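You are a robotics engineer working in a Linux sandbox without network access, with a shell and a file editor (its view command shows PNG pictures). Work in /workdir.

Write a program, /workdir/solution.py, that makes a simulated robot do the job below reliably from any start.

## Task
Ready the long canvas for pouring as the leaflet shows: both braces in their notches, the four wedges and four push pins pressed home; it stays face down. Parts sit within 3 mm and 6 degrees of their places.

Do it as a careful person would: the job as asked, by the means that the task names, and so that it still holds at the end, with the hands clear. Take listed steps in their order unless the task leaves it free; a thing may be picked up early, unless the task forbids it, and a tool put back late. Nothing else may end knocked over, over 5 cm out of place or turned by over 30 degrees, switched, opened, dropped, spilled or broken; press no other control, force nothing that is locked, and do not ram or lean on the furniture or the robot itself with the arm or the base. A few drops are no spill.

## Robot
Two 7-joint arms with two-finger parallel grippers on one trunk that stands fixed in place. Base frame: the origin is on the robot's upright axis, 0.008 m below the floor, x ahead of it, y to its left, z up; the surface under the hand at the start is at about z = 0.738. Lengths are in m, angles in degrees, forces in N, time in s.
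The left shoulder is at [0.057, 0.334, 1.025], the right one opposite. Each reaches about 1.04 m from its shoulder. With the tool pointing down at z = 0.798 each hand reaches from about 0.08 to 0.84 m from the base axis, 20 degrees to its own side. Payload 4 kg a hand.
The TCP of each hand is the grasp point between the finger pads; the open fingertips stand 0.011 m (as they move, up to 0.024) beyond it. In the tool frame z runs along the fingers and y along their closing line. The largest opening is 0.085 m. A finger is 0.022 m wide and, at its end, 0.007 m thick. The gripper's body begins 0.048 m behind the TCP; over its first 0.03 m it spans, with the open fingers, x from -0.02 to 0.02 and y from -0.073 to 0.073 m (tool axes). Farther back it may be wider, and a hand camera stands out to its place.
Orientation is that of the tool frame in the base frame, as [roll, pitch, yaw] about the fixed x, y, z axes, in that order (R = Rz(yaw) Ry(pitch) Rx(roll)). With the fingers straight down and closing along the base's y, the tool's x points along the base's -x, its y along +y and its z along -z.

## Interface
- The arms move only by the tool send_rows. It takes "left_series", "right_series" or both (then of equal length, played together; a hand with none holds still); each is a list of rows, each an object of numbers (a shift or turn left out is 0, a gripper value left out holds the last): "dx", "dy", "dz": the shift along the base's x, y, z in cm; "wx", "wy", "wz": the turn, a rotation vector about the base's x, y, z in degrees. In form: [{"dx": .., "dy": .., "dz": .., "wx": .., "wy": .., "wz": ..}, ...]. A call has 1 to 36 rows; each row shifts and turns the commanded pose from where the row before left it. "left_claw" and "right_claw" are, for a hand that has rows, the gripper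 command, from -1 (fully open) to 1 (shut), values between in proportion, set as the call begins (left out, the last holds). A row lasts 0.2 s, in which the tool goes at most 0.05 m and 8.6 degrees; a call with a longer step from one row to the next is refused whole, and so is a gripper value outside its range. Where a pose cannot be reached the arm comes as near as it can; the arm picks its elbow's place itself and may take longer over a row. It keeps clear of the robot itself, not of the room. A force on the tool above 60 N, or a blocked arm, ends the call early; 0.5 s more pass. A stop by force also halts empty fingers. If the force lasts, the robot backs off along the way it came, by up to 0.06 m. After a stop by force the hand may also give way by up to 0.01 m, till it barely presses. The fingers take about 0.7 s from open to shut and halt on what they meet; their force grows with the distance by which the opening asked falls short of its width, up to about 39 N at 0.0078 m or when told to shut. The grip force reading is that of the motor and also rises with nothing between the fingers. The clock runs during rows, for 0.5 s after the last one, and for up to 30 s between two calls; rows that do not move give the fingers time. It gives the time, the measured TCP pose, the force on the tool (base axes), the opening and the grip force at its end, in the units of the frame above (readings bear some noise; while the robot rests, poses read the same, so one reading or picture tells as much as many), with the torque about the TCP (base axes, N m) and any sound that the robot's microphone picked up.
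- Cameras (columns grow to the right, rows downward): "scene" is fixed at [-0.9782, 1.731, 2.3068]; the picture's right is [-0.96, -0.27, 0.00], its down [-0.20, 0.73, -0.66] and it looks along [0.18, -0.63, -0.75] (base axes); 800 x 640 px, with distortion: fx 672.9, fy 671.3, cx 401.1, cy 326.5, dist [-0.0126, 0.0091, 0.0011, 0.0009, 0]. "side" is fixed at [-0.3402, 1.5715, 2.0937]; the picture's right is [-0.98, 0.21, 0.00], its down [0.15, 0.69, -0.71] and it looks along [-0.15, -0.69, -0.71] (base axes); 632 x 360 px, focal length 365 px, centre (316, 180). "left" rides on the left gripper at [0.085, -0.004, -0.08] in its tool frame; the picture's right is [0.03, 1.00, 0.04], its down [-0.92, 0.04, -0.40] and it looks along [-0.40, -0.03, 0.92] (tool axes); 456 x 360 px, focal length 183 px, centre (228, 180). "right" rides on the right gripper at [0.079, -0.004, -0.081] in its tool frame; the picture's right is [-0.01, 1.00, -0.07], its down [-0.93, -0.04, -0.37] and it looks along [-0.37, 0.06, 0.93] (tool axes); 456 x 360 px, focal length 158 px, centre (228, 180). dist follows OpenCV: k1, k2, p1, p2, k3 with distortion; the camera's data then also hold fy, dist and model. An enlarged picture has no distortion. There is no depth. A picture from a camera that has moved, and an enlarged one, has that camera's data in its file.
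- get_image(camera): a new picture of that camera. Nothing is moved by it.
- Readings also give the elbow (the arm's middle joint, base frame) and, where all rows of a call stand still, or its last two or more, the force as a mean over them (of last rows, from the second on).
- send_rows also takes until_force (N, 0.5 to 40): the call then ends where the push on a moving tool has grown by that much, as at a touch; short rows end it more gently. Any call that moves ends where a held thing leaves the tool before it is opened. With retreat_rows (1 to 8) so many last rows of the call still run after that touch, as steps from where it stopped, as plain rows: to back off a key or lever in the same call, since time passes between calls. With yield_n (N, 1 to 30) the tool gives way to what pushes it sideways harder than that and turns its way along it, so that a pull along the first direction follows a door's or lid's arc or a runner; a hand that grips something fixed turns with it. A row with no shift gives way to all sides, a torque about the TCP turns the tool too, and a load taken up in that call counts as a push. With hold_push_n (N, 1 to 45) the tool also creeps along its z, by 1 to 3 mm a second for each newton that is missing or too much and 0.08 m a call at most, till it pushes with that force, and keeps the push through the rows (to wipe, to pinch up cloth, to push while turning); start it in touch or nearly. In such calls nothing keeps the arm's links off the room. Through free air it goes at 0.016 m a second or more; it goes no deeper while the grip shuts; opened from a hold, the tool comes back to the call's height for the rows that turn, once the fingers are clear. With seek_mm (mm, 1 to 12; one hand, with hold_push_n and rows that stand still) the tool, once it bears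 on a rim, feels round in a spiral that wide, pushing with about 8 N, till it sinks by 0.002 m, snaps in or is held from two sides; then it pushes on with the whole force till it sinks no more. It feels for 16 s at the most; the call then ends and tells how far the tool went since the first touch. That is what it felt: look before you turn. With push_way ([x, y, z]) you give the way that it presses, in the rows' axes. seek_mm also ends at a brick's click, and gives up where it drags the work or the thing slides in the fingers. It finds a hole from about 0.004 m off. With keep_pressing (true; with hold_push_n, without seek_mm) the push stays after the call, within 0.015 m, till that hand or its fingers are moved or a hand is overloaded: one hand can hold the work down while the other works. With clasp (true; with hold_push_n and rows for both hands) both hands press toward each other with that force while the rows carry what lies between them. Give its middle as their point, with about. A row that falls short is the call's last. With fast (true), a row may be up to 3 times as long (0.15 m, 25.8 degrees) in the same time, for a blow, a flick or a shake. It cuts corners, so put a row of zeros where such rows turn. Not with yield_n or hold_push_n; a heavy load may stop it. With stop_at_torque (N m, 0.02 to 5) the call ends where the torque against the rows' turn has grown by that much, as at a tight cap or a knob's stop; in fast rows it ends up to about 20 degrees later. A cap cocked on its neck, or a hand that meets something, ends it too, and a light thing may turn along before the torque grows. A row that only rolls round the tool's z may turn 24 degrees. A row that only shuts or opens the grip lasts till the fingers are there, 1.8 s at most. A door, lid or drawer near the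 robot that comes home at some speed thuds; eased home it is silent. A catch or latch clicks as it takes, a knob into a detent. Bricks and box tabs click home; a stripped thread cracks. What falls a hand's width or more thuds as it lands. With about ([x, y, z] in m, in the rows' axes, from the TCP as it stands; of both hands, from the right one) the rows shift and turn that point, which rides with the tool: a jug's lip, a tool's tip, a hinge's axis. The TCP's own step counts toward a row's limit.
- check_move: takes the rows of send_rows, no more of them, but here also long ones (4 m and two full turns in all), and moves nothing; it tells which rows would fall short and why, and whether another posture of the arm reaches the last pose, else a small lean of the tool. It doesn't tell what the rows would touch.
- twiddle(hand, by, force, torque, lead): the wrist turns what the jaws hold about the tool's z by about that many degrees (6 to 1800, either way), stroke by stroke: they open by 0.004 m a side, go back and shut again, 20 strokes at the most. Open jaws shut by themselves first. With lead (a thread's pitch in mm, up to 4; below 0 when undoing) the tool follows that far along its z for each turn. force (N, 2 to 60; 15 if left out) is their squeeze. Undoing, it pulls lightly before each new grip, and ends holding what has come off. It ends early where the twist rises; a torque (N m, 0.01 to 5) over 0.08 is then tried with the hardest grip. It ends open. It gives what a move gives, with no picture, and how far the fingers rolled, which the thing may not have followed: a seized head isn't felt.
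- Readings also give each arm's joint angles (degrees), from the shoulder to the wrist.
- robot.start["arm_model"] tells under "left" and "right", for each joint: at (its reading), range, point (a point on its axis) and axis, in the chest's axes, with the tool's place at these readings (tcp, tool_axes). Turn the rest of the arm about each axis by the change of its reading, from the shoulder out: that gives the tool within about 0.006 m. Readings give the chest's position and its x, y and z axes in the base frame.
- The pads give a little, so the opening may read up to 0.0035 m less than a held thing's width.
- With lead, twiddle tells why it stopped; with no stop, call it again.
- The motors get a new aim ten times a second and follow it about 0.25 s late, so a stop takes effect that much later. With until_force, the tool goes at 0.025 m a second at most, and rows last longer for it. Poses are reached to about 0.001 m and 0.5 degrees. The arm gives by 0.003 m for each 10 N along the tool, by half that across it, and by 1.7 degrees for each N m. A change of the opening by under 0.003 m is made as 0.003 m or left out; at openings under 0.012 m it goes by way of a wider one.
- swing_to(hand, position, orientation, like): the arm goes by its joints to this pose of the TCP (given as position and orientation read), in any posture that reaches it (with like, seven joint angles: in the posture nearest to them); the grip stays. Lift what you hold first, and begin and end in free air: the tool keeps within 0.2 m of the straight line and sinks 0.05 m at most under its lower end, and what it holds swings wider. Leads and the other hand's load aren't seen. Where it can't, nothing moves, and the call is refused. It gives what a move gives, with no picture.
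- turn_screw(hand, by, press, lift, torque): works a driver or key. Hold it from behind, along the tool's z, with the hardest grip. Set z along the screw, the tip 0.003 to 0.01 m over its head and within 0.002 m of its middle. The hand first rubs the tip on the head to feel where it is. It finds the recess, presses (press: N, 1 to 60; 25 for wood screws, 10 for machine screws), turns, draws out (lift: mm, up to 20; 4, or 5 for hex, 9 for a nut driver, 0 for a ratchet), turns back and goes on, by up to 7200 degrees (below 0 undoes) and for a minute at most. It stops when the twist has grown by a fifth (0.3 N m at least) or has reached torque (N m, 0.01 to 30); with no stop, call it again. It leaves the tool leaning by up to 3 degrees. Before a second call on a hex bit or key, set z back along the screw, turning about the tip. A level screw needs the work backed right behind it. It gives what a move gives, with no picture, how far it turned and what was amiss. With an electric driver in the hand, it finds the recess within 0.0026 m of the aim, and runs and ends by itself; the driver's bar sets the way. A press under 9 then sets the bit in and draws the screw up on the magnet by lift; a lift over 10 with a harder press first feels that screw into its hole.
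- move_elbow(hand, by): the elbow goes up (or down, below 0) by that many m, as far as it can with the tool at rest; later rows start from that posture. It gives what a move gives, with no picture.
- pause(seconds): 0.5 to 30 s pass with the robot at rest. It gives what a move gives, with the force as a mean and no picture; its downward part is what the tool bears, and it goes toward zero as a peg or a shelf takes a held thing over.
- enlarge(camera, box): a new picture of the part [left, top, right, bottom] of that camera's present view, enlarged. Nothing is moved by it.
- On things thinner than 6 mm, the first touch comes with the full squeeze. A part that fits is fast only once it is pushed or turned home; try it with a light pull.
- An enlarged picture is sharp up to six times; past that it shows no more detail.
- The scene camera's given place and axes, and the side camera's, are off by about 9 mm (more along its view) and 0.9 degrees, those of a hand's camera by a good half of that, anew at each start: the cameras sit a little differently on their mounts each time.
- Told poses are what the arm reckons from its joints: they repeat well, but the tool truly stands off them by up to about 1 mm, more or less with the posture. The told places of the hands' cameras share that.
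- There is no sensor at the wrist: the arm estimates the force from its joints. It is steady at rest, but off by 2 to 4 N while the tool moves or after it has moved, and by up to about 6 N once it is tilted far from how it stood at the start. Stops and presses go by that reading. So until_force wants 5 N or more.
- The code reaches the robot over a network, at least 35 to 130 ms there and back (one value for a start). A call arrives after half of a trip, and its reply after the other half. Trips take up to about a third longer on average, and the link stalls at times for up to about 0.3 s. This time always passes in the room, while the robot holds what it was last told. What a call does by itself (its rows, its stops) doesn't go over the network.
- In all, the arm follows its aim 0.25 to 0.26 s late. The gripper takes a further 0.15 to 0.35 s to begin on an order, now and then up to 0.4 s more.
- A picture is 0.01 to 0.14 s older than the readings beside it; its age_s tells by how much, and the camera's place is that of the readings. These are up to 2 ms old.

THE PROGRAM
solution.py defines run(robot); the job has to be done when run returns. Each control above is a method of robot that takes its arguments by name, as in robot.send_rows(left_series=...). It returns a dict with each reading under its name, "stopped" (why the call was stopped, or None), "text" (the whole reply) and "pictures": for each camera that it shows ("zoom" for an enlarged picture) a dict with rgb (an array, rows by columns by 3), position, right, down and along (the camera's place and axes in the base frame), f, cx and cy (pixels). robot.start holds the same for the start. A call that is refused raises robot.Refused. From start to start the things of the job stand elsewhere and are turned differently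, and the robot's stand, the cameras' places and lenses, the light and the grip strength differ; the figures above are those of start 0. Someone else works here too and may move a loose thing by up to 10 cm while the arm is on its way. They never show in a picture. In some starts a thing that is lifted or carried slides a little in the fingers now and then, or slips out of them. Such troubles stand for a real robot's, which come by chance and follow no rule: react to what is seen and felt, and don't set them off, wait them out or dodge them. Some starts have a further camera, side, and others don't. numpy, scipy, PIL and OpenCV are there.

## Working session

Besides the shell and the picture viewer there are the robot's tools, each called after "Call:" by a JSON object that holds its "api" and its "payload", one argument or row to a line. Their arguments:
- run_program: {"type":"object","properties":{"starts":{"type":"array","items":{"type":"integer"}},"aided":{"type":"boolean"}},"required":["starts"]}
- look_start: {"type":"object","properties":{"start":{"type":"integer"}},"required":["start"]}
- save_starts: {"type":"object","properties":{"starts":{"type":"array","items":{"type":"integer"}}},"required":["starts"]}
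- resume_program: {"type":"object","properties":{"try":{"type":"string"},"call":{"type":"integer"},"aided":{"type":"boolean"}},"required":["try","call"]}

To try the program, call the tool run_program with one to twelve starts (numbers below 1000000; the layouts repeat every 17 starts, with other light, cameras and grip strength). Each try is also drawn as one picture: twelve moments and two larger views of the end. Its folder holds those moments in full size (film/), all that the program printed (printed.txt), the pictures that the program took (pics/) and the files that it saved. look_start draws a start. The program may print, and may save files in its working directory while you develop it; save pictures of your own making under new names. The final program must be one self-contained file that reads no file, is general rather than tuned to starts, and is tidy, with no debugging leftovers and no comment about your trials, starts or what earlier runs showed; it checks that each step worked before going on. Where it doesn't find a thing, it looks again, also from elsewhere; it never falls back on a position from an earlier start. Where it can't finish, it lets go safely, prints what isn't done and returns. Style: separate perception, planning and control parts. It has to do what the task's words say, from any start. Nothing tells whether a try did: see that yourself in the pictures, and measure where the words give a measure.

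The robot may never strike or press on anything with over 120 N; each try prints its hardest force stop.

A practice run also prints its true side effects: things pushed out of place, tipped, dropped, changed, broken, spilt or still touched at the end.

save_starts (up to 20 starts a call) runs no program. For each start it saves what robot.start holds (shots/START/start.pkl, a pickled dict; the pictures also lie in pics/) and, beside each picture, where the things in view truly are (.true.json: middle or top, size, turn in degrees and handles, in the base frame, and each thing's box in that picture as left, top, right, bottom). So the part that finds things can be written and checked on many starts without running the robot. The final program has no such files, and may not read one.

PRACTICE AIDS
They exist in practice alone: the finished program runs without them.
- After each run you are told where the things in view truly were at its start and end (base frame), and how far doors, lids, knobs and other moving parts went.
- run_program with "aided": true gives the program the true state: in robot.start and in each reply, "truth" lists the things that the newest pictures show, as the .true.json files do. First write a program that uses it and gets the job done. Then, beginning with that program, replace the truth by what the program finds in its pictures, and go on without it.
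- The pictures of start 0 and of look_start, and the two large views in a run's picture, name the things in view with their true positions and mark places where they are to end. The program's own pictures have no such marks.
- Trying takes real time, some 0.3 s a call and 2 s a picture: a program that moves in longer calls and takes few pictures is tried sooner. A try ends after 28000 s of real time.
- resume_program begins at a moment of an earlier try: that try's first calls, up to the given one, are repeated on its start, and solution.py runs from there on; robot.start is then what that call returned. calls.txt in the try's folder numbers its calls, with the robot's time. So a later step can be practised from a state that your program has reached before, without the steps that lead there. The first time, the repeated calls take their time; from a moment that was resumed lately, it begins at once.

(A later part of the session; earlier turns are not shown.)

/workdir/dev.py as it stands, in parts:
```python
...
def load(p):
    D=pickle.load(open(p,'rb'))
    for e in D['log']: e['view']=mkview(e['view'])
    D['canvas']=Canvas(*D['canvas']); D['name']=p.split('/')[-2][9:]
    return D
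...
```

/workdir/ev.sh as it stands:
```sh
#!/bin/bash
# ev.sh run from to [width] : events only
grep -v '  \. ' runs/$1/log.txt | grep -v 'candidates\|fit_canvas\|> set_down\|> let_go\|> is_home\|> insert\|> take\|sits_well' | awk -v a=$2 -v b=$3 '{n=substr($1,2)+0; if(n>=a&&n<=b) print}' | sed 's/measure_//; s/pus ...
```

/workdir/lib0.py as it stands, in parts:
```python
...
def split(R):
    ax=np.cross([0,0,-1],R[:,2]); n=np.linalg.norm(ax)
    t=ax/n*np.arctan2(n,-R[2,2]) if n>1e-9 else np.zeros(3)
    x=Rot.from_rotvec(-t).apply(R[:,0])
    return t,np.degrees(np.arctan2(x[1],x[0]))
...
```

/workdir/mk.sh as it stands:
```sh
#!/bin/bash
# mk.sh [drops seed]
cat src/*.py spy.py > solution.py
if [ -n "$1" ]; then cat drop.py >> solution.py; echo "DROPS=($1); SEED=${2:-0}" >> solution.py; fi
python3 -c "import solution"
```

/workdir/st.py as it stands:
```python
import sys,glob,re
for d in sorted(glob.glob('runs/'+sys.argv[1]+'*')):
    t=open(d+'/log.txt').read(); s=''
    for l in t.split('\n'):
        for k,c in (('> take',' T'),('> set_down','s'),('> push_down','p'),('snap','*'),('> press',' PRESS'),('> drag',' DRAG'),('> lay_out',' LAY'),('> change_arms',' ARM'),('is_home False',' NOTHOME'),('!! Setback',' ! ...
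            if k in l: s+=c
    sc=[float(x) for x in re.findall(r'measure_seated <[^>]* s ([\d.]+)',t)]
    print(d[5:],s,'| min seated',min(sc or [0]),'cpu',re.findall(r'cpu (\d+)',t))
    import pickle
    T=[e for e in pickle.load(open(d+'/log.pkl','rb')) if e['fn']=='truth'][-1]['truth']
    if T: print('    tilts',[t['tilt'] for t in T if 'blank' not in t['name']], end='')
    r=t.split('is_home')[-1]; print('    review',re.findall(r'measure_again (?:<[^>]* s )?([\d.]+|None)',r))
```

Call:
{"api": "run_program", "payload": {
  "starts": [70006,70024,70042,70060,70078,70096,70114,70132,70150]
}}

```text
start 70006: the program ran to its end; ended at 662 s after 436 calls; force stops 0; side effects: none; picture: runs/021_start70006/film.png
truly, at the start (base frame, m): canvas brace middle [0.346, -0.165, 0.761], turned -177.0 degrees; canvas brace middle [0.608, -0.64, 0.745], turned -74.0 degrees; canvas wedge middle [0.376, 0.137, 0.773], turned 98.0 degrees; giant push pin middle [0.474, -0.557, 0.775], turned -82.0 degrees; canvas wedge middle [0.429, 0.144, 0.773], turned 98.0 degrees; giant push pin middle [0.527, -0.549, 0.775], turned -82.0 degrees; canvas wedge middle [0.483, 0.152, 0.773], turned -84.0 degrees; giant push pin middle [0.581, -0.541, 0.775], turned -82.0 degrees; canvas wedge middle [0.537, 0.16, 0.773], turned 100.0 degrees; giant push pin middle [0.635, -0.534, 0.775], turned 151.0 degrees; long blank canvas middle [0.513, -0.197, 0.768], turned -82.0 degrees; canvas work board middle [0.493, -0.2, 0.753], turned -82.0 degrees; canvas leaflet middle [0.784, -0.14, 0.865], turned -78.0 degrees
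truly, at the end (base frame, m): canvas brace middle [0.503, -0.132, 0.775], turned 98.0 degrees; canvas brace middle [0.523, -0.265, 0.775], turned -82.0 degrees; canvas wedge middle [0.44, -0.277, 0.783], turned 98.0 degrees; giant push pin middle [0.462, -0.385, 0.789], turned -81.0 degrees; canvas wedge middle [0.421, -0.144, 0.783], turned 98.0 degrees; giant push pin middle [0.564, -0.011, 0.79], turned -22.0 degrees; canvas wedge middle [0.605, -0.253, 0.783], turned -82.0 degrees; giant push pin middle [0.616, -0.363, 0.789], turned -52.0 degrees; canvas wedge middle [0.586, -0.12, 0.783], turned 98.0 degrees; giant push pin middle [0.41, -0.034, 0.789], turned -150.0 degrees; long blank canvas middle [0.513, -0.198, 0.768], turned -82.0 degrees; canvas work board middle [0.493, -0.2, 0.753], turned -82.0 degrees; canvas leaflet middle [0.784, -0.14, 0.865], turned -78.0 degrees
The canvas is ready for pouring.

start 70024: the program ran to its end; ended at 761 s after 473 calls; force stops 0; side effects: none; picture: runs/021_start70024/film.png
truly, at the start (base frame, m): canvas brace middle [0.517, 0.109, 0.745], turned 53.0 degrees; canvas brace middle [0.43, -0.604, 0.742], turned 110.0 degrees; canvas wedge middle [0.488, 0.199, 0.758], turned 78.0 degrees; giant push pin middle [0.341, -0.491, 0.759], turned -102.0 degrees; canvas wedge middle [0.541, 0.188, 0.758], turned 76.0 degrees; giant push pin middle [0.394, -0.503, 0.759], turned -102.0 degrees; canvas wedge middle [0.595, 0.177, 0.758], turned 78.0 degrees; giant push pin middle [0.448, -0.514, 0.759], turned -102.0 degrees; canvas wedge middle [0.648, 0.165, 0.758], turned 78.0 degrees; giant push pin middle [0.501, -0.526, 0.759], turned -102.0 degrees; long blank canvas middle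 [0.502, -0.165, 0.752], turned -102.0 degrees; canvas work board middle [0.482, -0.161, 0.738], turned -102.0 degrees; canvas leaflet middle [0.765, -0.212, 0.859], turned -101.0 degrees
truly, at the end (base frame, m): canvas brace middle [0.487, -0.229, 0.759], turned 78.0 degrees; canvas brace middle [0.515, -0.097, 0.759], turned 78.0 degrees; canvas wedge middle [0.433, -0.08, 0.767], turned 78.0 degrees; giant push pin middle [0.387, -0.322, 0.773], turned -71.0 degrees; canvas wedge middle [0.597, -0.115, 0.767], turned 78.0 degrees; giant push pin middle [0.615, -0.005, 0.773], turned -41.0 degrees; canvas wedge middle [0.569, -0.247, 0.767], turned 78.0 degrees; giant push pin middle [0.462, 0.028, 0.773], turned -42.0 degrees; canvas wedge middle [0.405, -0.212, 0.767], turned 78.0 degrees; giant push pin middle [0.541, -0.355, 0.773], turned -112.0 degrees; long blank canvas middle [0.501, -0.164, 0.752], turned -102.0 degrees; canvas work board middle [0.482, -0.161, 0.738], turned -102.0 degrees; canvas leaflet middle [0.765, -0.212, 0.859], turned -101.0 degrees
Setback: the right arm stopped in row 6 (right hand): the held thing left the tool; the commanded pose is now the measured one
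The canvas is ready for pouring.

start 70042: the program ran to its end; ended at 657 s after 438 calls; force stops 0; side effects: none; picture: runs/021_start70042/film.png
truly, at the start (base frame, m): canvas brace middle [0.494, 0.227, 0.762], turned -94.0 degrees; canvas brace middle [0.371, -0.438, 0.762], turned 7.0 degrees; canvas wedge middle [0.393, 0.151, 0.774], turned 92.0 degrees; giant push pin middle [0.428, -0.545, 0.775], turned -87.0 degrees; canvas wedge middle [0.447, 0.153, 0.774], turned 93.0 degrees; giant push pin middle [0.482, -0.543, 0.775], turned -87.0 degrees; canvas wedge middle [0.501, 0.156, 0.774], turned 93.0 degrees; giant push pin middle [0.536, -0.54, 0.775], turned -87.0 degrees; canvas wedge middle [0.555, 0.159, 0.774], turned 94.0 degrees; giant push pin middle [0.59, -0.537, 0.775], turned 179.0 degrees; long blank canvas middle [0.499, -0.193, 0.768], turned -87.0 degrees; canvas work board middle [0.479, -0.194, 0.754], turned -87.0 degrees; canvas leaflet middle [0.782, -0.167, 0.861], turned -90.0 degrees
truly, at the end (base frame, m): canvas brace middle [0.495, -0.127, 0.775], turned -87.0 degrees; canvas brace middle [0.501, -0.26, 0.775], turned 93.0 degrees; canvas wedge middle [0.419, -0.265, 0.783], turned 93.0 degrees; giant push pin middle [0.43, -0.374, 0.79], turned -53.0 degrees; canvas wedge middle [0.412, -0.131, 0.783], turned 93.0 degrees; giant push pin middle [0.412, -0.021, 0.789], turned -27.0 degrees; canvas wedge middle [0.584, -0.256, 0.783], turned 93.0 degrees; giant push pin middle [0.567, -0.013, 0.789], turned -27.0 degrees; canvas wedge middle [0.578, -0.123, 0.783], turned 93.0 degrees; giant push pin middle [0.585, -0.366, 0.789], turned -148.0 degrees; long blank canvas middle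 [0.498, -0.194, 0.768], turned -87.0 degrees; canvas work board middle [0.479, -0.194, 0.754], turned -87.0 degrees; canvas leaflet middle [0.782, -0.167, 0.861], turned -90.0 degrees
The canvas is ready for pouring.

start 70060: the program ran to its end; ended at 934 s after 602 calls; force stops 0; side effects: none; picture: runs/021_start70060/film.png
truly, at the start (base frame, m): canvas brace middle [0.449, 0.15, 0.752], turned 124.0 degrees; canvas brace middle [0.396, -0.463, 0.752], turned 62.0 degrees; canvas wedge middle [0.45, 0.248, 0.764], turned 91.0 degrees; giant push pin middle [0.466, -0.438, 0.765], turned -89.0 degrees; canvas wedge middle [0.503, 0.25, 0.764], turned 91.0 degrees; giant push pin middle [0.519, -0.437, 0.765], turned -89.0 degrees; canvas wedge middle [0.556, 0.251, 0.764], turned 91.0 degrees; giant push pin middle [0.572, -0.436, 0.765], turned -89.0 degrees; canvas wedge middle [0.61, 0.252, 0.764], turned 91.0 degrees; giant push pin middle [0.626, -0.434, 0.765], turned -89.0 degrees; long blank canvas middle [0.545, -0.093, 0.758], turned -89.0 degrees; canvas work board middle [0.526, -0.093, 0.744], turned -89.0 degrees
truly, at the end (base frame, m): canvas brace middle [0.546, -0.157, 0.765], turned 91.0 degrees; canvas brace middle [0.542, -0.026, 0.765], turned 92.0 degrees; canvas wedge middle [0.464, -0.16, 0.773], turned 91.0 degrees; giant push pin middle [0.472, -0.268, 0.779], turned -89.0 degrees; canvas wedge middle [0.627, -0.156, 0.773], turned 91.0 degrees; giant push pin middle [0.464, 0.08, 0.779], turned -58.0 degrees; canvas wedge middle [0.624, -0.024, 0.773], turned 92.0 degrees; giant push pin middle [0.625, -0.264, 0.779], turned -89.0 degrees; canvas wedge middle [0.461, -0.028, 0.773],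 turned -88.0 degrees; giant push pin middle [0.616, 0.084, 0.779], turned -59.0 degrees; long blank canvas middle [0.544, -0.092, 0.758], turned -89.0 degrees; canvas work board middle [0.526, -0.093, 0.744], turned -89.0 degrees; canvas leaflet middle [0.828, -0.077, 0.865], turned -88.0 degrees
Setback: the wedge didn't go in
Setback: the wedge didn't go in
The canvas is ready for pouring.

start 70078: the program ran to its end; ended at 644 s after 410 calls; force stops 0; side effects: none; picture: runs/021_start70078/film.png
truly, at the start (base frame, m): canvas brace middle [0.736, 0.019, 0.744], turned -27.0 degrees; canvas brace middle [0.607, -0.727, 0.744], turned -179.0 degrees; canvas wedge middle [0.509, 0.012, 0.755], turned 82.0 degrees; giant push pin middle [0.417, -0.645, 0.757], turned -98.0 degrees; canvas wedge middle [0.56, 0.005, 0.755], turned 82.0 degrees; giant push pin middle [0.468, -0.652, 0.757], turned 10.0 degrees; canvas wedge middle [0.611, -0.002, 0.755], turned 82.0 degrees; giant push pin middle [0.519, -0.659, 0.757], turned -98.0 degrees; canvas wedge middle [0.662, -0.01, 0.755], turned 82.0 degrees; giant push pin middle [0.57, -0.666, 0.757], turned 135.0 degrees; long blank canvas middle [0.546, -0.328, 0.75], turned -98.0 degrees; canvas work board middle [0.528, -0.326, 0.736], turned -98.0 degrees; canvas leaflet middle [0.828, -0.341, 0.851], turned -102.0 degrees
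truly, at the end (base frame, m): canvas brace middle [0.554, -0.264, 0.757], turned -98.0 degrees; canvas brace middle [0.537, -0.39, 0.757], turned -98.0 degrees; canvas wedge middle [0.459, -0.379, 0.764], turned 82.0 degrees; giant push pin middle [0.45, -0.483, 0.77], turned -68.0 degrees; canvas wedge middle [0.615, -0.401, 0.764], turned 82.0 degrees; giant push pin middle [0.595, -0.504, 0.77], turned 40.0 degrees; canvas wedge middle [0.477, -0.253, 0.764], turned 82.0 degrees; giant push pin middle [0.496, -0.15, 0.77], turned -38.0 degrees; canvas wedge middle [0.632, -0.275, 0.764], turned 82.0 degrees; giant push pin middle [0.642, -0.171, 0.77], turned -165.0 degrees; long blank canvas middle [0.546, -0.327, 0.75], turned -98.0 degrees; canvas work board middle [0.528, -0.326, 0.736], turned -98.0 degrees; canvas leaflet middle [0.828, -0.341, 0.851], turned -102.0 degrees
The canvas is ready for pouring.

start 70096: the program ran to its end; ended at 750 s after 481 calls; force stops 0; side effects: none; picture: runs/021_start70096/film.png
truly, at the start (base frame, m): canvas brace middle [0.712, 0.072, 0.751], turned 83.0 degrees; canvas brace middle [0.31, -0.529, 0.752], turned -96.0 degrees; canvas wedge middle [0.501, 0.186, 0.763], turned 77.0 degrees; giant push pin middle [0.354, -0.472, 0.765], turned 140.0 degrees; canvas wedge middle [0.552, 0.174, 0.763], turned 77.0 degrees; giant push pin middle [0.405, -0.484, 0.765], turned -175.0 degrees; canvas wedge middle [0.603, 0.163, 0.763], turned 77.0 degrees; giant push pin middle [0.456, -0.495, 0.765], turned -103.0 degrees; canvas wedge middle [0.654, 0.152, 0.763], turned 77.0 degrees; giant push pin middle [0.507, -0.506, 0.765], turned 83.0 degrees; long blank canvas middle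 [0.511, -0.162, 0.758], turned -103.0 degrees; canvas work board middle [0.492, -0.158, 0.744], turned -103.0 degrees; canvas leaflet middle [0.793, -0.221, 0.866], turned -101.0 degrees
truly, at the end (base frame, m): canvas brace middle [0.524, -0.099, 0.765], turned 78.0 degrees; canvas brace middle [0.496, -0.225, 0.765], turned -102.0 degrees; canvas wedge middle [0.418, -0.208, 0.772], turned 78.0 degrees; giant push pin middle [0.4, -0.313, 0.779], turned 169.0 degrees; canvas wedge middle [0.574, -0.243, 0.772], turned 78.0 degrees; giant push pin middle [0.62, -0.012, 0.778], turned -146.0 degrees; canvas wedge middle [0.446, -0.082, 0.772], turned 77.0 degrees; giant push pin middle [0.474, 0.021, 0.779], turned -43.0 degrees; canvas wedge middle [0.602, -0.116, 0.772], turned -103.0 degrees; giant push pin middle [0.547, -0.345, 0.778], turned 86.0 degrees; long blank canvas middle [0.51, -0.162, 0.758], turned -102.0 degrees; canvas work board middle [0.492, -0.158, 0.744], turned -103.0 degrees; canvas leaflet middle [0.793, -0.221, 0.866], turned -101.0 degrees
Setback: the left arm stopped in row 5 (left hand): the held thing left the tool; the commanded pose is now the measured one
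The canvas is ready for pouring.

start 70114: the program ran to its end; ended at 613 s after 403 calls; force stops 0; side effects: none; picture: runs/021_start70114/film.png
truly, at the start (base frame, m): canvas brace middle [0.613, 0.038, 0.763], turned 76.0 degrees; canvas brace middle [0.661, -0.535, 0.759], turned 35.0 degrees; canvas wedge middle [0.48, 0.143, 0.775], turned 83.0 degrees; giant push pin middle [0.395, -0.562, 0.777], turned 170.0 degrees; canvas wedge middle [0.534, 0.136, 0.775], turned 83.0 degrees; giant push pin middle [0.449, -0.568, 0.777], turned -57.0 degrees; canvas wedge middle [0.589, 0.13, 0.775], turned 83.0 degrees; giant push pin middle [0.504, -0.575, 0.777], turned 75.0 degrees; canvas wedge middle [0.643, 0.123, 0.775], turned 85.0 degrees; giant push pin middle [0.559, -0.582, 0.777], turned -132.0 degrees; long blank canvas middle [0.527, -0.22, 0.77], turned -97.0 degrees; canvas work board middle [0.507, -0.218, 0.755], turned -97.0 degrees
truly, at the end (base frame, m): canvas brace middle [0.519, -0.288, 0.777], turned 83.0 degrees; canvas brace middle [0.534, -0.153, 0.777], turned 83.0 degrees; canvas wedge middle [0.435, -0.278, 0.785], turned 83.0 degrees; giant push pin middle [0.427, -0.39, 0.791], turned -159.0 degrees; canvas wedge middle [0.451, -0.143, 0.785], turned 83.0 degrees; giant push pin middle [0.584, -0.409, 0.791], turned -27.0 degrees; canvas wedge middle [0.602, -0.298, 0.785], turned 83.0 degrees; giant push pin middle [0.469, -0.033, 0.791], turned 135.0 degrees; canvas wedge middle [0.618, -0.163, 0.785], turned 83.0 degrees; giant push pin middle [0.626, -0.051, 0.791], turned -73.0 degrees; long blank canvas middle [0.527, -0.221, 0.77], turned -97.0 degrees; canvas work board middle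 [0.507, -0.218, 0.755], turned -97.0 degrees; canvas leaflet middle [0.8, -0.24, 0.869], turned -97.0 degrees
The canvas is ready for pouring.

start 70132: the program ran to its end; ended at 641 s after 399 calls; force stops 0; side effects: none; picture: runs/021_start70132/film.png
truly, at the start (base frame, m): canvas brace middle [0.477, 0.129, 0.752], turned -85.0 degrees; canvas brace middle [0.334, -0.567, 0.752], turned 179.0 degrees; canvas wedge middle [0.466, 0.073, 0.763], turned 86.0 degrees; giant push pin middle [0.413, -0.607, 0.765], turned -94.0 degrees; canvas wedge middle [0.518, 0.069, 0.763], turned 86.0 degrees; giant push pin middle [0.465, -0.612, 0.765], turned -25.0 degrees; canvas wedge middle [0.571, 0.065, 0.763], turned 84.0 degrees; giant push pin middle [0.518, -0.616, 0.765], turned -94.0 degrees; canvas wedge middle [0.624, 0.061, 0.763], turned 86.0 degrees; giant push pin middle [0.571, -0.62, 0.765], turned -94.0 degrees; long blank canvas middle [0.525, -0.274, 0.758], turned -94.0 degrees; canvas work board middle [0.506, -0.273, 0.744], turned -94.0 degrees
truly, at the end (base frame, m): canvas brace middle [0.521, -0.339, 0.765], turned -94.0 degrees; canvas brace middle [0.531, -0.209, 0.765], turned -94.0 degrees; canvas wedge middle [0.602, -0.345, 0.773], turned 86.0 degrees; giant push pin middle [0.438, -0.441, 0.779], turned -64.0 degrees; canvas wedge middle [0.441, -0.333, 0.773], turned 85.0 degrees; giant push pin middle [0.464, -0.095, 0.779], turned 35.0 degrees; canvas wedge middle [0.45, -0.202, 0.773], turned 86.0 degrees; giant push pin middle [0.589, -0.452, 0.779], turned -64.0 degrees; canvas wedge middle [0.612, -0.215, 0.773], turned 86.0 degrees; giant push pin middle [0.615, -0.107, 0.779],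 turned -34.0 degrees; long blank canvas middle [0.526, -0.274, 0.758], turned -94.0 degrees; canvas work board middle [0.506, -0.273, 0.744], turned -94.0 degrees; canvas leaflet middle [0.8, -0.297, 0.858], turned -96.0 degrees
The canvas is ready for pouring.

start 70150: the program ran to its end; ended at 617 s after 401 calls; force stops 0; side effects: none; picture: runs/021_start70150/film.png
truly, at the start (base frame, m): canvas brace middle [0.344, 0.098, 0.751], turned 8.0 degrees; canvas brace middle [0.597, -0.59, 0.751], turned 13.0 degrees; canvas wedge middle [0.43, 0.052, 0.763], turned 87.0 degrees; giant push pin middle [0.393, -0.617, 0.765], turned -93.0 degrees; canvas wedge middle [0.482, 0.05, 0.763], turned 87.0 degrees; giant push pin middle [0.444, -0.619, 0.765], turned -93.0 degrees; canvas wedge middle [0.533, 0.047, 0.763], turned 87.0 degrees; giant push pin middle [0.496, -0.622, 0.765], turned -93.0 degrees; canvas wedge middle [0.585, 0.044, 0.763], turned 87.0 degrees; giant push pin middle [0.548, -0.625, 0.765], turned -93.0 degrees; long blank canvas middle [0.496, -0.287, 0.758], turned -93.0 degrees; canvas work board middle [0.477, -0.286, 0.744], turned -93.0 degrees
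truly, at the end (base frame, m): canvas brace middle [0.499, -0.222, 0.765], turned -93.0 degrees; canvas brace middle [0.492, -0.35, 0.765], turned 87.0 degrees; canvas wedge middle [0.578, -0.227, 0.772], turned 87.0 degrees; giant push pin middle [0.411, -0.452, 0.779], turned -93.0 degrees; canvas wedge middle [0.419, -0.218, 0.772], turned 87.0 degrees; giant push pin middle [0.579, -0.121, 0.778], turned -33.0 degrees; canvas wedge middle [0.571, -0.355, 0.772], turned 87.0 degrees; giant push pin middle [0.43, -0.112, 0.778], turned -33.0 degrees; canvas wedge middle [0.412, -0.346, 0.772], turned 87.0 degrees; giant push pin middle [0.56, -0.46, 0.778], turned -63.0 degrees; long blank canvas middle [0.495, -0.286, 0.758], turned -93.0 degrees; canvas work board middle [0.477, -0.286, 0.744], turned -93.0 degrees; canvas leaflet middle [0.787, -0.276, 0.866], turned -90.0 degrees
The canvas is ready for pouring.
```

```bash
cd /workdir && ls runs/021_start70060; head -3 runs/021_start70060/calls.txt | cut -c1-200; grep -n -i "left" runs/021_start70060/calls.txt | awk -F: '{print $1}' | tr '\n' ' '; ls runs/021_start70060/pics | grep -c png; python3 - <<'E'
import glob,json,numpy as np
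for f in sorted(glob.glob('/workdir/runs/021_start70060/pics/*.json')):
    j=json.load(open(f))
    if isinstance(j,dict) and 'position' in j and j['position'][2]<0.945: print(f[-13:-10],np.round(j['position'],3),round(j['f']),end=' | ')
E
```

```text
calls.txt
film
film.png
pics
printed.txt
solution.py
1 0.1 s get_image
2 0.1 s get_image
3 6.1 s send_rows
187
027 [ 0.472 -0.269  0.933] 718 | 029 [ 0.471 -0.269  0.934] 718 | 032 [ 0.472 -0.269  0.934] 721 | 035 [ 0.625 -0.265  0.933] 718 | 037 [ 0.625 -0.266  0.934] 718 | 040 [ 0.626 -0.266  0.934] 721 | 094 [0.642 0.202 0.943] 687 | 096 [0.562 0.277 0.944] 687 | 098 [0.493 0.222 0.945] 690 | 101 [0.401 0.282 0.945] 694 | 105 [0.518 0.286 0.944] 687 | 110 [0.457 0.286 0.944] 687 | 122 [0.517 0.193 0.916] 311 | 129 [ 0.578 -0.158  0.919] 223 | 155 [ 0.482 -0.509  0.902] 304 | 162 [ 0.591 -0.027  0.905] 223 | 188 [0.502 0.311 0.93 ] 852 | 224 [0.558 0.288 0.942] 870 | 259 [0.449 0.312 0.93 ] 854 | 333 [0.496 0.218 0.944] 687 | 335 [0.405 0.28  0.944] 690 | 337 [0.448 0.311 0.929] 852 | 383 [0.465 0.08  0.933] 780 | 385 [0.466 0.081 0.934] 780 | 387 [0.464 0.08  0.933] 770 | 389 [0.617 0.083 0.933] 775 | 391 [0.618 0.083 0.933] 770 | 393 [0.618 0.083 0.933] 770 | 404 [0.602 0.197 0.944] 732 | 406 [0.619 0.306 0.944] 734 | 408 [0.612 0.179 0.918] 888 | 415 [ 0.463 -0.105  0.934] 770 | 422 [ 0.464 -0.105  0.935] 770 | 428 [ 0.464 -0.105  0.934] 770 | 433 [ 0.464 -0.106  0.934] 770 | 439 [ 0.465 -0.105  0.934] 770 | 444 [ 0.464 -0.105  0.935] 770 | 449 [ 0.464 -0.105  0.935] 770 | 454 [0.614 0.178 0.936] 770 | 476 [0.607 0.329 0.916] 879 | 487 [ 0.462 -0.106  0.935] 770 | 496 [ 0.464 -0.105  0.935] 770 | 530 [ 0.654 -0.435  0.916] 800 | 538 [ 0.706 -0.263  0.934] 673 | 562 [ 0.687 -0.435  0.929] 817 | 592 [ 0.547 -0.437  0.915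] 790 | 599 [ 0.553 -0.267  0.935] 672 | 623 [ 0.599 -0.436  0.915] 790 | 630 [0.533 0.122 0.935] 672 | 
```

```bash
cd /workdir && cat > pf.py <<'E'
import sys,glob,cv2,numpy as np
run,cols,sc=sys.argv[1],int(sys.argv[2]),float(sys.argv[3]); T=[]
for n in sys.argv[4:]:
    im=cv2.imread(glob.glob('runs/%s/pics/%03d_*.png'%(run,int(n)))[0]); im=cv2.resize(im,(int(456*sc),int(360*sc)),interpolation=cv2.INTER_AREA)
    cv2.putText(im,n,(3,15),0,0.5,(0,255,255),1); T.append(im)
while len(T)%cols: T.append(T[0]*0)
cv2.imwrite('v/a.png',np.vstack([np.hstack(T[i:i+cols]) for i in range(0,len(T),cols)]))
E
ls runs/021_start70060/pics | grep png | awk -F_ '$1>=180 && $1<=530 {printf "%s ",$1}'; python3 pf.py 021_start70060 4 0.75 408 415 422 449 454 476 487 496
```

```text
181 183 186 188 196 211 213 216 218 220 222 224 231 246 248 250 253 255 257 259 267 274 282 287 292 300 309 315 322 325 327 329 331 333 335 337 344 357 360 362 364 366 368 371 372 373 375 376 377 380 381 383 385 387 389 391 393 396 398 400 402 404 406 408 415 422 428 433 439 444 449 454 462 464 466 468 470 472 474 476 487 496 509 511 513 515 517 519 522 524 526 528 530 
```

View /workdir/v/a.png

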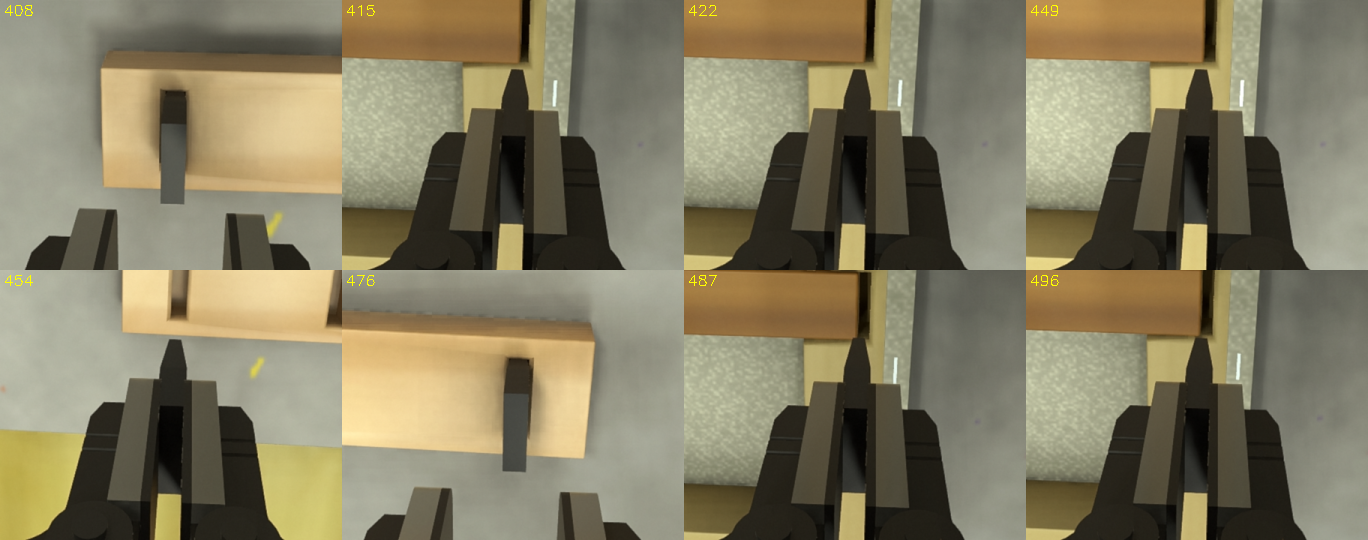

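```bash
cd /workdir; python3 pf.py 021_start70060 4 0.75 181 183 259 267 274 282 315 322 337 344 357 360; sed -n 245,325p runs/021_start70060/calls.txt | tr '\n' ';' | sed 's/send_rows/r/g;s/ s / /g'
```

```text
245 386.5 r;246 386.5 enlarge;247 388.6 r;248 390.6 r;249 392.8 r;250 393.9 r;251 394.0 enlarge;252 396.0 r;253 397.8 r;254 399.9 r;255 401.1 r;256 401.1 enlarge;257 403.2 r;258 404.3 r;259 405.5 r;260 407.5 r;261 409.6 r;262 410.8 r;263 410.9 enlarge;264 412.9 r;265 414.0 r;266 415.2 r;267 416.3 r;268 417.5 r;269 419.3 r;270 421.4 r;271 422.6 r;272 422.6 enlarge;273 424.7 r;274 426.6 r;275 428.7 r;276 432.1 r;277 432.2 enlarge;278 434.4 r;279 438.0 r;280 440.0 r;281 441.5 r;282 443.3 r;283 447.1 r;284 447.1 enlarge;285 449.7 r;286 449.8 enlarge;287 451.5 r;288 451.6 enlarge;289 454.2 r;290 454.2 enlarge;291 457.9 r;292 458.0 enlarge;293 459.8 r;294 459.8 enlarge;295 461.8 r;296 461.9 enlarge;297 465.5 r;298 465.6 enlarge;299 467.4 r;300 470.1 r;301 472.5 r;302 475.2 r;303 479.6 r;304 479.7 enlarge;305 481.7 r;306 482.8 r;307 484.0 r;308 487.1 r;309 487.8 r;310 488.6 r;311 489.3 r;312 490.1 r;313 492.2 r;314 493.8 r;315 495.4 r;316 498.5 r;317 498.6 enlarge;318 500.7 r;319 500.7 enlarge;320 502.7 r;321 502.8 enlarge;322 505.4 r;323 505.4 enlarge;324 507.2 r;325 507.3 enlarge;
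```

View /workdir/v/a.png

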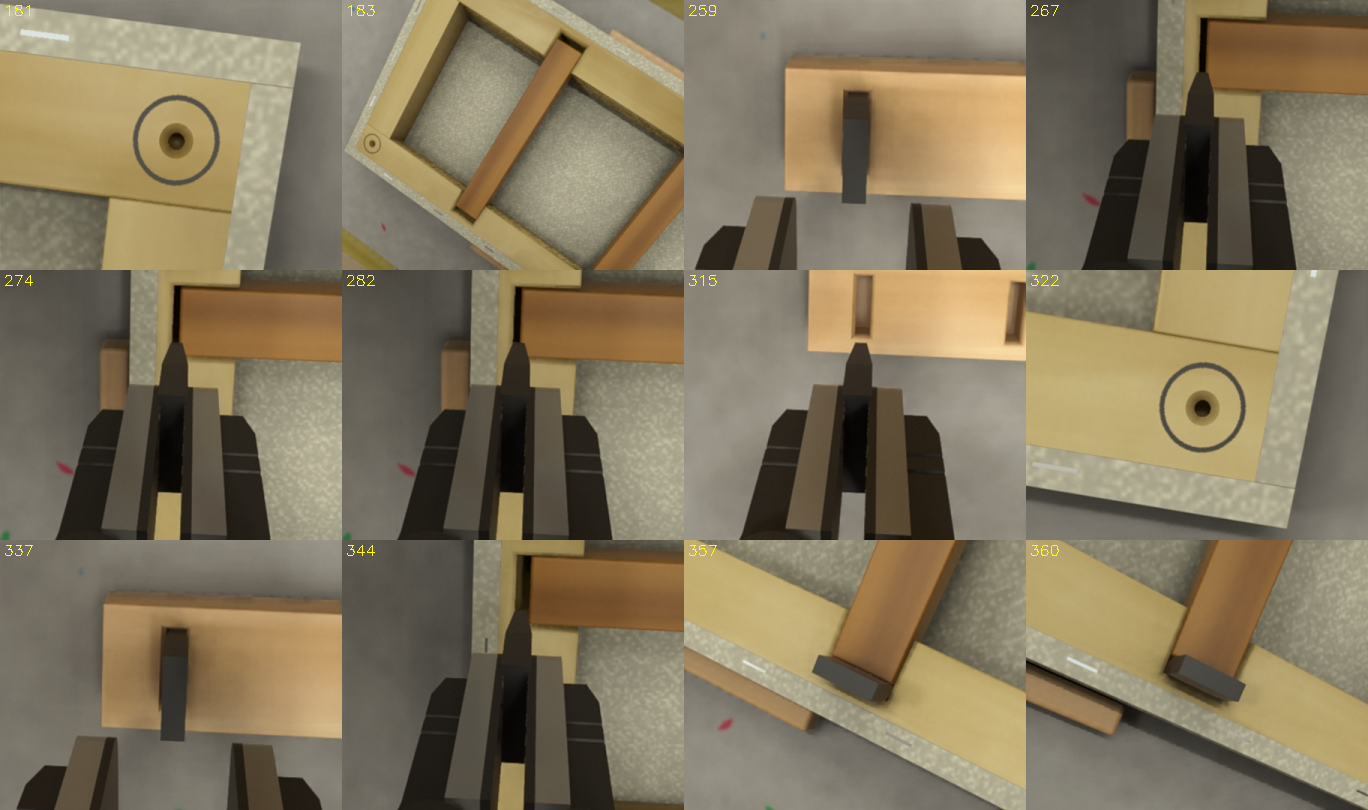

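```bash
cd /workdir && ./mk.sh; sed -n 222,245p runs/021_start70060/calls.txt | tr '\n' ';' | sed 's/send_rows/r/g;s/ s / /g'
```

```text
222 349.2 r;223 349.2 enlarge;224 353.0 r;225 353.1 enlarge;226 354.9 r;227 356.0 r;228 359.0 r;229 361.2 r;230 363.9 r;231 367.3 r;232 367.3 enlarge;233 369.3 r;234 370.5 r;235 371.6 r;236 373.5 r;237 375.6 r;238 376.8 r;239 376.9 enlarge;240 378.9 r;241 380.0 r;242 381.2 r;243 383.2 r;244 385.3 r;245 386.5 r;
```

Call:
{"api": "run_program", "payload": {
  "starts": [70060],
  "aided": true
}}

```text
start 70060: the program ran to its end; ended at 756 s after 508 calls; force stops 0; side effects: none; picture: runs/022_start70060/film.png
truly, at the start (base frame, m): canvas brace middle [0.449, 0.15, 0.752], turned 124.0 degrees; canvas brace middle [0.396, -0.463, 0.752], turned 62.0 degrees; canvas wedge middle [0.45, 0.248, 0.764], turned 91.0 degrees; giant push pin middle [0.466, -0.438, 0.765], turned -89.0 degrees; canvas wedge middle [0.503, 0.25, 0.764], turned 91.0 degrees; giant push pin middle [0.519, -0.437, 0.765], turned -89.0 degrees; canvas wedge middle [0.556, 0.251, 0.764], turned 91.0 degrees; giant push pin middle [0.572, -0.436, 0.765], turned -89.0 degrees; canvas wedge middle [0.61, 0.252, 0.764], turned 91.0 degrees; giant push pin middle [0.626, -0.434, 0.765], turned -89.0 degrees; long blank canvas middle [0.545, -0.093, 0.758], turned -89.0 degrees; canvas work board middle [0.526, -0.093, 0.744], turned -89.0 degrees
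truly, at the end (base frame, m): canvas brace middle [0.546, -0.159, 0.765], turned 91.0 degrees; canvas brace middle [0.544, -0.027, 0.765], turned 91.0 degrees; canvas wedge middle [0.462, -0.028, 0.773], turned 91.0 degrees; giant push pin middle [0.472, -0.268, 0.779], turned -59.0 degrees; canvas wedge middle [0.628, -0.157, 0.773], turned 91.0 degrees; giant push pin middle [0.466, 0.08, 0.779], turned -59.0 degrees; canvas wedge middle [0.626, -0.026, 0.773], turned 91.0 degrees; giant push pin middle [0.624, -0.266, 0.779], turned -89.0 degrees; canvas wedge middle [0.465, -0.16, 0.773], turned 91.0 degrees; giant push pin middle [0.619, 0.083, 0.779], turned -59.0 degrees; long blank canvas middle [0.545, -0.093, 0.758], turned -89.0 degrees; canvas work board middle [0.526, -0.093, 0.744], turned -89.0 degrees; canvas leaflet middle [0.828, -0.077, 0.865], turned -88.0 degrees
508 The canvas is ready for pouring.
```

```bash
cd /workdir && python3 st.py 022; ./ev.sh 022_start70060 150 400 | grep -v "> push_down" | cut -c1-170; grep "fit_canvas" runs/022_start70060/log.txt | cut -c1-150 | sed -n '10,15p;24,30p'
```

```text
022_start70060  Tsp Tsp Tsp* Tsp* PRESSp Tsp* ARM Tsp* ARM Tsp* PRESSp Tsp* Tsp* PRESSp Tsp* | min seated 0.75 cpu ['36']
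    tilts [0, 0, 0, 0, 0, 0, 0, 0, 0, 0]    review ['0.90', '0.89', '0.83', '0.81', '0.86', '0.86', '0.83', '0.87', '0.88', '0.87']
[160] seated <brace [ 0.5433 -0.0282 0.7655] yaw 1.1 tilt 0.8 s 0.90 err [ 0.3 -0.2 0.5] tyaw 91.0 ttilt 0>
[160] < is_home True
[160] plan (0.0832 -0.0667 0.0146 90) <right cost 1.1 grip [-0.0041 0. 0.0139] lean 10 w 0.0060/0.0200>)
[162] again <wedge [0.5034 0.2492 0.7631] yaw 90.8 tilt 0.6 s 0.78 err [ 0.4 -0.8 -0.9] tyaw 91.0 ttilt 0>
[168] held <wedge [ 0.6289 -0.1572 0.8288] yaw 91.4 tilt 0.4 s 0.63 err [-0.1 -0.2 -0.2] tyaw 91.0 ttilt 1>
[181] seated <wedge [ 0.6284 -0.1575 0.7726] yaw 91.7 tilt 1.2 s 0.76 err [ 0.4 -0.5 -0.4] tyaw 91.0 ttilt 0>
[181] < is_home True
[189] plan (0.0832 0.0667 0.0146 90) <right cost 1.8 grip [-0.0081 0. 0.0138] lean 20 w 0.0060/0.0200>)
[191] again <wedge [0.5566 0.2508 0.7634] yaw 90.1 tilt 2.0 s 0.74 err [ 0.6 -0.2 -0.6] tyaw 91.0 ttilt 0>
[197] held <wedge [ 0.6259 -0.0261 0.8282] yaw 91.3 tilt 0.3 s 0.52 err [-0.1 -0.1 0.2] tyaw 91.0 ttilt 2>
[211] seated <wedge [ 0.6251 -0.0256 0.7728] yaw 90.8 tilt 2.7 s 0.78 err [-0.9 -0.6 -0.2] tyaw 91.0 ttilt 0>
[211] > press
[229] < press True
[229] < is_home True
[238] plan (-0.0832 0.0667 0.0146 90) <right cost 0.6 grip [-0.0041 0. 0.0139] lean 10 w 0.0060/0.0200>)
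[240] again <wedge [0.4501 0.2479 0.763 ] yaw 91.4 tilt 0.1 s 0.74 err [ 0.1 -0.1 -1. ] tyaw 91.0 ttilt 0>
[246] held <wedge [ 0.4636 -0.0289 0.829 ] yaw 91.1 tilt 0.0 s 0.65 err [ 0.6 -0.9 -1. ] tyaw 91.0 ttilt 0>
[259] seated <wedge [ 0.4628 -0.0294 0.7725] yaw 90.9 tilt 0.7 s 0.76 err [-0.2 -0.4 -0.5] tyaw 91.0 ttilt 0>
[259] < is_home True
[267] plan (-0.0832 -0.0667 0.0146 90) <left cost 1.9 grip [0. 0. 0.0134] lean 0 w 0.0060/0.0200>)
[267] > change_arms
[268] > calibrate
[299] plan (-0.0832 -0.0667 0.0146 90) <left cost 0.4 grip [0. 0. 0.0134] lean 0 w 0.0060/0.0200>)
[303] loose <wedge [0.6091 0.2517 0.7631] yaw 91.3 tilt 1.3 s 0.75 err [-0.9 -0.3 -0.9] tyaw 91.0 ttilt 0>
[303] plan (-0.0832 -0.0667 0.0146 90) <left cost 0.4 grip [0. 0. 0.0134] lean 0 w 0.0060/0.0200>)
[305] again <wedge [0.6096 0.2519 0.7633] yaw 92.3 tilt 1.3 s 0.78 err [-0.4 -0.1 -0.7] tyaw 91.0 ttilt 0>
[311] held <wedge [ 0.4655 -0.1591 0.8281] yaw -89.0 tilt 0.2 s 0.67 err [-0.5 -0.1 -0.9] tyaw 91.0 ttilt 2>
[325] seated <wedge [ 0.465 -0.1601 0.7725] yaw 91.2 tilt 2.0 s 0.75 err [-0. -0.1 -0.5] tyaw 91.0 ttilt 0>
[325] < is_home True
[333] plan (0.0780 -0.1775 0.0230 0) <right cost 1.6 grip [0. 0. 0.0101] lean 0 w 0.0217/0.0357>)
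[333] > change_arms
[342] plan (0.0780 -0.1775 0.0230 0) <right cost 0.1 grip [0. 0. 0.0101] lean 0 w 0.0217/0.0357>)
[344] again <pin [ 0.5714 -0.4358 0.7641] yaw 1.2 tilt 0.2 s 0.84 err [-0.6 0.2 -0.9] tyaw -89.0 ttilt 0>
[350] held <pin [ 0.6253 -0.265 0.8302] yaw 1.4 tilt 0.2 s 0.75 err [-0.7 -0. -0.8] tyaw -89.0 ttilt 1>
[366] seated <pin [ 0.6248 -0.2656 0.7798] yaw 15.6 tilt 2.7 s 0.89 err [-0.2 -0.6 0.8] tyaw -89.0 ttilt 3>
[366] > press
[385] < press True
[385] < is_home True
[392] plan (0.0780 0.1775 0.0230 0) <right cost 0.3 grip [-0.0041 0. 0.0107] lean 10 w 0.0217/0.0357>)
[394] again <pin [ 0.625 -0.4346 0.7645] yaw 1.3 tilt 0.6 s 0.86 err [-1. -0.6 -0.5] tyaw -89.0 ttilt 0>
[400] held <pin [0.6179 0.0819 0.8291] yaw 31.3 tilt 0.3 s 0.75 err [-0.1 -0.1 -0.9] tyaw -59.0 ttilt 1>
[32] fit_canvas (<canvas [ 0.5452 -0.0934  0.7733] 1.28 0.9800 [([0.545, -0.093], 0.773)]> [0.0017 0.0003 0.0097] [0.0002 0.0001 0.     0.0002 0.0002 
[40] fit_canvas (<canvas [ 0.5451 -0.0934  0.7733] 1.30 0.9801 [([0.545, -0.093], 0.773)]> [0.0017 0.0003 0.0097] [0.0002 0.0003 0.0002 0.0001])
[127] fit_canvas (<canvas [ 0.5451 -0.0931  0.7733] 1.30 0.9797 [([0.545, -0.093], 0.773)]> [0.0017 0.0003 0.0097] [0.0001 0.0003 0.0002 0.0001])
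[156] fit_canvas (<canvas [ 0.5451 -0.0935  0.7733] 1.33 0.9800 [([0.545, -0.093], 0.773)]> [0.0017 0.0003 0.0097] [0.     0.0002 0.0002 0.0002])
[189] fit_canvas (<canvas [ 0.5453 -0.0934  0.7733] 1.37 0.9801 [([0.545, -0.093], 0.773)]> [0.0017 0.0003 0.0097] [0.0001 0.0004 0.0004 0.0001])
[238] fit_canvas (<canvas [ 0.5461 -0.0933  0.7733] 1.30 0.9798 [([0.546, -0.093], 0.773)]> [0.0017 0.0003 0.0097] [0.0002 0.0001 0.0001 0.0002])
[287] fit_canvas (<canvas [ 0.5457 -0.0929  0.7732] 1.29 0.9797 [([0.546, -0.093], 0.773)]> [ 0.0021  0.0006 -0.0015] [0.0002 0.0002 0.     0.0001 0.0
[289] fit_canvas (<canvas [ 0.5457 -0.0928  0.7732] 1.30 0.9799 [([0.546, -0.093], 0.773)]> [ 0.0022  0.0006 -0.0016] [0.0001 0.0002 0.0001 0.0001 0.0
[291] fit_canvas (<canvas [ 0.5457 -0.0928  0.7732] 1.31 0.9798 [([0.546, -0.093], 0.773)]> [ 0.0021  0.0006 -0.0015] [0.0002 0.0002 0.     0.0001 0.0
[299] fit_canvas (<canvas [ 0.5458 -0.0928  0.7732] 1.35 0.9796 [([0.546, -0.093], 0.773)]> [ 0.0021  0.0006 -0.0015] [0.0001 0.0001 0.0001 0.0001])
[333] fit_canvas (<canvas [ 0.5453 -0.0925  0.7732] 1.23 0.9798 [([0.545, -0.093], 0.773)]> [ 0.0021  0.0006 -0.0015] [0.0002 0.0001 0.0001 0.0003])
[342] fit_canvas (<canvas [ 0.5455 -0.093   0.7732] 1.21 0.9800 [([0.545, -0.093], 0.773)]> [0.0017 0.0003 0.0097] [0.0002 0.0002 0.0002 0.0001])
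[392] fit_canvas (<canvas [ 0.5454 -0.093   0.7732] 1.11 0.9802 [([0.545, -0.093], 0.773)]> [0.0017 0.0003 0.0097] [0.0001 0.0002 0.0002])
```

```bash
cd /workdir && cat > solution.py <<'E'
def run(robot):
    def show(r):
        print(r['right_position'], r['right_orientation'], r['right_contact_force'], (r.get('stopped') or '')[:60], 'snap' in r['text'])
    def truth():
        for t in robot.get_image(camera='right').get('truth', []):
            if t['name'] in ('canvas wedge', 'canvas brace', 'long blank canvas'): print(t['name'], t['centre'], t['yaw'], t['tilt'])
    show(robot.start); truth()
    robot.enlarge(camera='right', box=[175, 190, 285, 277])
    for _ in range(6):
        show(robot.send_rows(right_series=[dict(dz=-0.15)]))
    truth()
    robot.enlarge(camera='right', box=[175, 190, 285, 277])
E
python3 - <<'E'
import glob,re,numpy as np
# touch heights of wedges (proud at first touch) over the logged runs
out=[]
for d in sorted(glob.glob('/workdir/runs/0[12][04689]_*'))+glob.glob('/workdir/runs/022*'):
    try: L=open(d+'/log.txt').read().split('\n')
    except: continue
    kind=None
    for i,l in enumerate(L):
        m=re.search(r'measure_held <(\w+)',l)
        if m: kind=m.group(1)
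        if '> let_go' in l: kind=None
        if kind=='wedge' and 'touch' in l and '  . ' in l:
            z=lambda l: float(re.search(r'\[[-\d.]+, [-\d.]+, ([\d.]+)\]',l).group(1))
            out.append(round(22-1000*(z(L[i-1])-z(l))))
print(sorted(zip(*np.unique(out,return_counts=True))).__repr__().replace('np.int64',''))
E
```

```text
[]
```

Call:
{"api": "resume_program", "payload": {
  "try": "021_start70060",
  "call": 236,
  "aided": true
}}

```text
start 70060: the program ran to its end; ended at 378 s after 10 calls; force stops 0; side effects: prep wedge1 is still touched; picture: runs/023_start70060/film.png
truly, at the start (base frame, m): canvas brace middle [0.449, 0.15, 0.752], turned 124.0 degrees; canvas brace middle [0.396, -0.463, 0.752], turned 62.0 degrees; canvas wedge middle [0.45, 0.248, 0.764], turned 91.0 degrees; giant push pin middle [0.466, -0.438, 0.765], turned -89.0 degrees; canvas wedge middle [0.503, 0.25, 0.764], turned 91.0 degrees; giant push pin middle [0.519, -0.437, 0.765], turned -89.0 degrees; canvas wedge middle [0.556, 0.251, 0.764], turned 91.0 degrees; giant push pin middle [0.572, -0.436, 0.765], turned -89.0 degrees; canvas wedge middle [0.61, 0.252, 0.764], turned 91.0 degrees; giant push pin middle [0.626, -0.434, 0.765], turned -89.0 degrees; long blank canvas middle [0.545, -0.093, 0.758], turned -89.0 degrees; canvas work board middle [0.526, -0.093, 0.744], turned -89.0 degrees
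truly, at the end (base frame, m): canvas brace middle [0.546, -0.158, 0.765], turned 91.0 degrees; canvas brace middle [0.541, -0.027, 0.765], turned 91.0 degrees; canvas wedge middle [0.463, -0.028, 0.787], turned 92.0 degrees; canvas wedge middle [0.628, -0.156, 0.773], turned 91.0 degrees; canvas wedge middle [0.626, -0.025, 0.773], turned 91.0 degrees; canvas wedge middle [0.61, 0.252, 0.764], turned 91.0 degrees; long blank canvas middle [0.546, -0.092, 0.758], turned -89.0 degrees; canvas work board middle [0.526, -0.093, 0.744], turned -89.0 degrees; canvas leaflet middle [0.828, -0.077, 0.865], turned -88.0 degrees
[0.4626, -0.0339, 0.8164] [-179.9, -10.1, 91.0] [-1.2, -1.1, 2.7] stopped in row 6 (right hand): the force on the tool changed False
canvas brace [0.546, -0.158, 0.765] 91.0 0
canvas brace [0.54, -0.027, 0.765] 91.0 0
canvas wedge [0.462, -0.029, 0.788] 91.0 0
canvas wedge [0.628, -0.156, 0.773] 91.0 0
canvas wedge [0.626, -0.025, 0.773] 91.0 0
canvas wedge [0.61, 0.252, 0.764] 91.0 0
long blank canvas [0.545, -0.092, 0.758] -89.0 0
[0.4628, -0.0338, 0.8164] [-180.0, -10.1, 90.9] [-1.5, -1.9, 6.3]  False
[0.4629, -0.0336, 0.8163] [179.9, -10.1, 91.4] [-2.3, -1.3, 8.5]  False
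[0.463, -0.0335, 0.8163] [179.9, -10.1, 91.4] [-2.8, -1.6, 10.3]  False
[0.4631, -0.0333, 0.8165] [179.8, -10.0, 91.4] [-2.8, -2.9, 13.8]  False
[0.4631, -0.0332, 0.8165] [179.7, -10.2, 91.5] [-2.4, -2.0, 15.2]  False
[0.4634, -0.0331, 0.8165] [179.7, -10.2, 91.5] [-4.0, -2.1, 18.9]  False
canvas brace [0.546, -0.158, 0.765] 91.0 0
canvas brace [0.541, -0.027, 0.765] 91.0 0
canvas wedge [0.463, -0.028, 0.787] 92.0 0
canvas wedge [0.628, -0.156, 0.773] 91.0 0
canvas wedge [0.626, -0.025, 0.773] 91.0 0
canvas wedge [0.61, 0.252, 0.764] 91.0 0
long blank canvas [0.546, -0.092, 0.758] -89.0 0
```

```bash
cd /workdir && sed -n 138,216p runs/021_start70060/calls.txt | tr '\n' ';' | sed 's/send_rows/r/g;s/ s / /g;s/enlarge/E/g'; cat > solution.py <<'E'
def run(robot):
    r = robot.start
    print(r['right_position'], r['right_orientation'], r['right_contact_force'], r['right_gripper_width'], (r.get('stopped') or '')[:60], 'snap' in r['text'])
    for t in robot.get_image(camera='right').get('truth', []):
        if t['name'] in ('canvas wedge', 'canvas brace', 'long blank canvas') and t['centre'][1] < 0.2: print(t['name'], t['centre'], t['yaw'], t['tilt'])
E
python3 pf.py 021_start70060 4 0.75 186 196 211 213 231 246 248
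```

```text
138 223.4 r;139 226.9 r;140 227.7 r;141 228.4 r;142 229.2 r;143 230.2 r;144 232.3 r;145 233.9 r;146 235.6 r;147 238.2 r;148 238.2 E;149 240.8 r;150 240.9 E;151 242.7 r;152 242.7 E;153 245.3 r;154 245.3 E;155 247.5 r;156 247.6 E;157 249.3 r;158 249.4 E;159 252.8 r;160 252.8 E;161 254.6 r;162 255.8 r;163 258.6 r;164 260.9 r;165 263.7 r;166 268.1 r;167 268.1 E;168 270.1 r;169 271.3 r;170 272.4 r;171 273.6 r;172 277.2 r;173 277.9 r;174 278.7 r;175 279.4 r;176 280.4 r;177 282.5 r;178 284.1 r;179 285.6 r;180 288.8 r;181 288.9 E;182 290.9 r;183 290.9 E;184 292.9 r;185 293.0 E;186 295.6 r;187 295.6 E;188 297.4 r;189 297.4 E;190 300.0 r;191 300.1 E;192 304.2 r;193 304.2 E;194 306.0 r;195 309.0 r;196 311.1 r;197 313.9 r;198 317.2 r;199 317.3 E;200 319.4 r;201 320.5 r;202 321.7 r;203 325.2 r;204 326.0 r;205 326.8 r;206 327.5 r;207 328.3 r;208 329.2 r;209 331.4 r;210 332.9 r;211 334.5 r;212 337.3 r;213 337.3 E;214 339.3 r;215 339.3 E;216 342.1 r;
```

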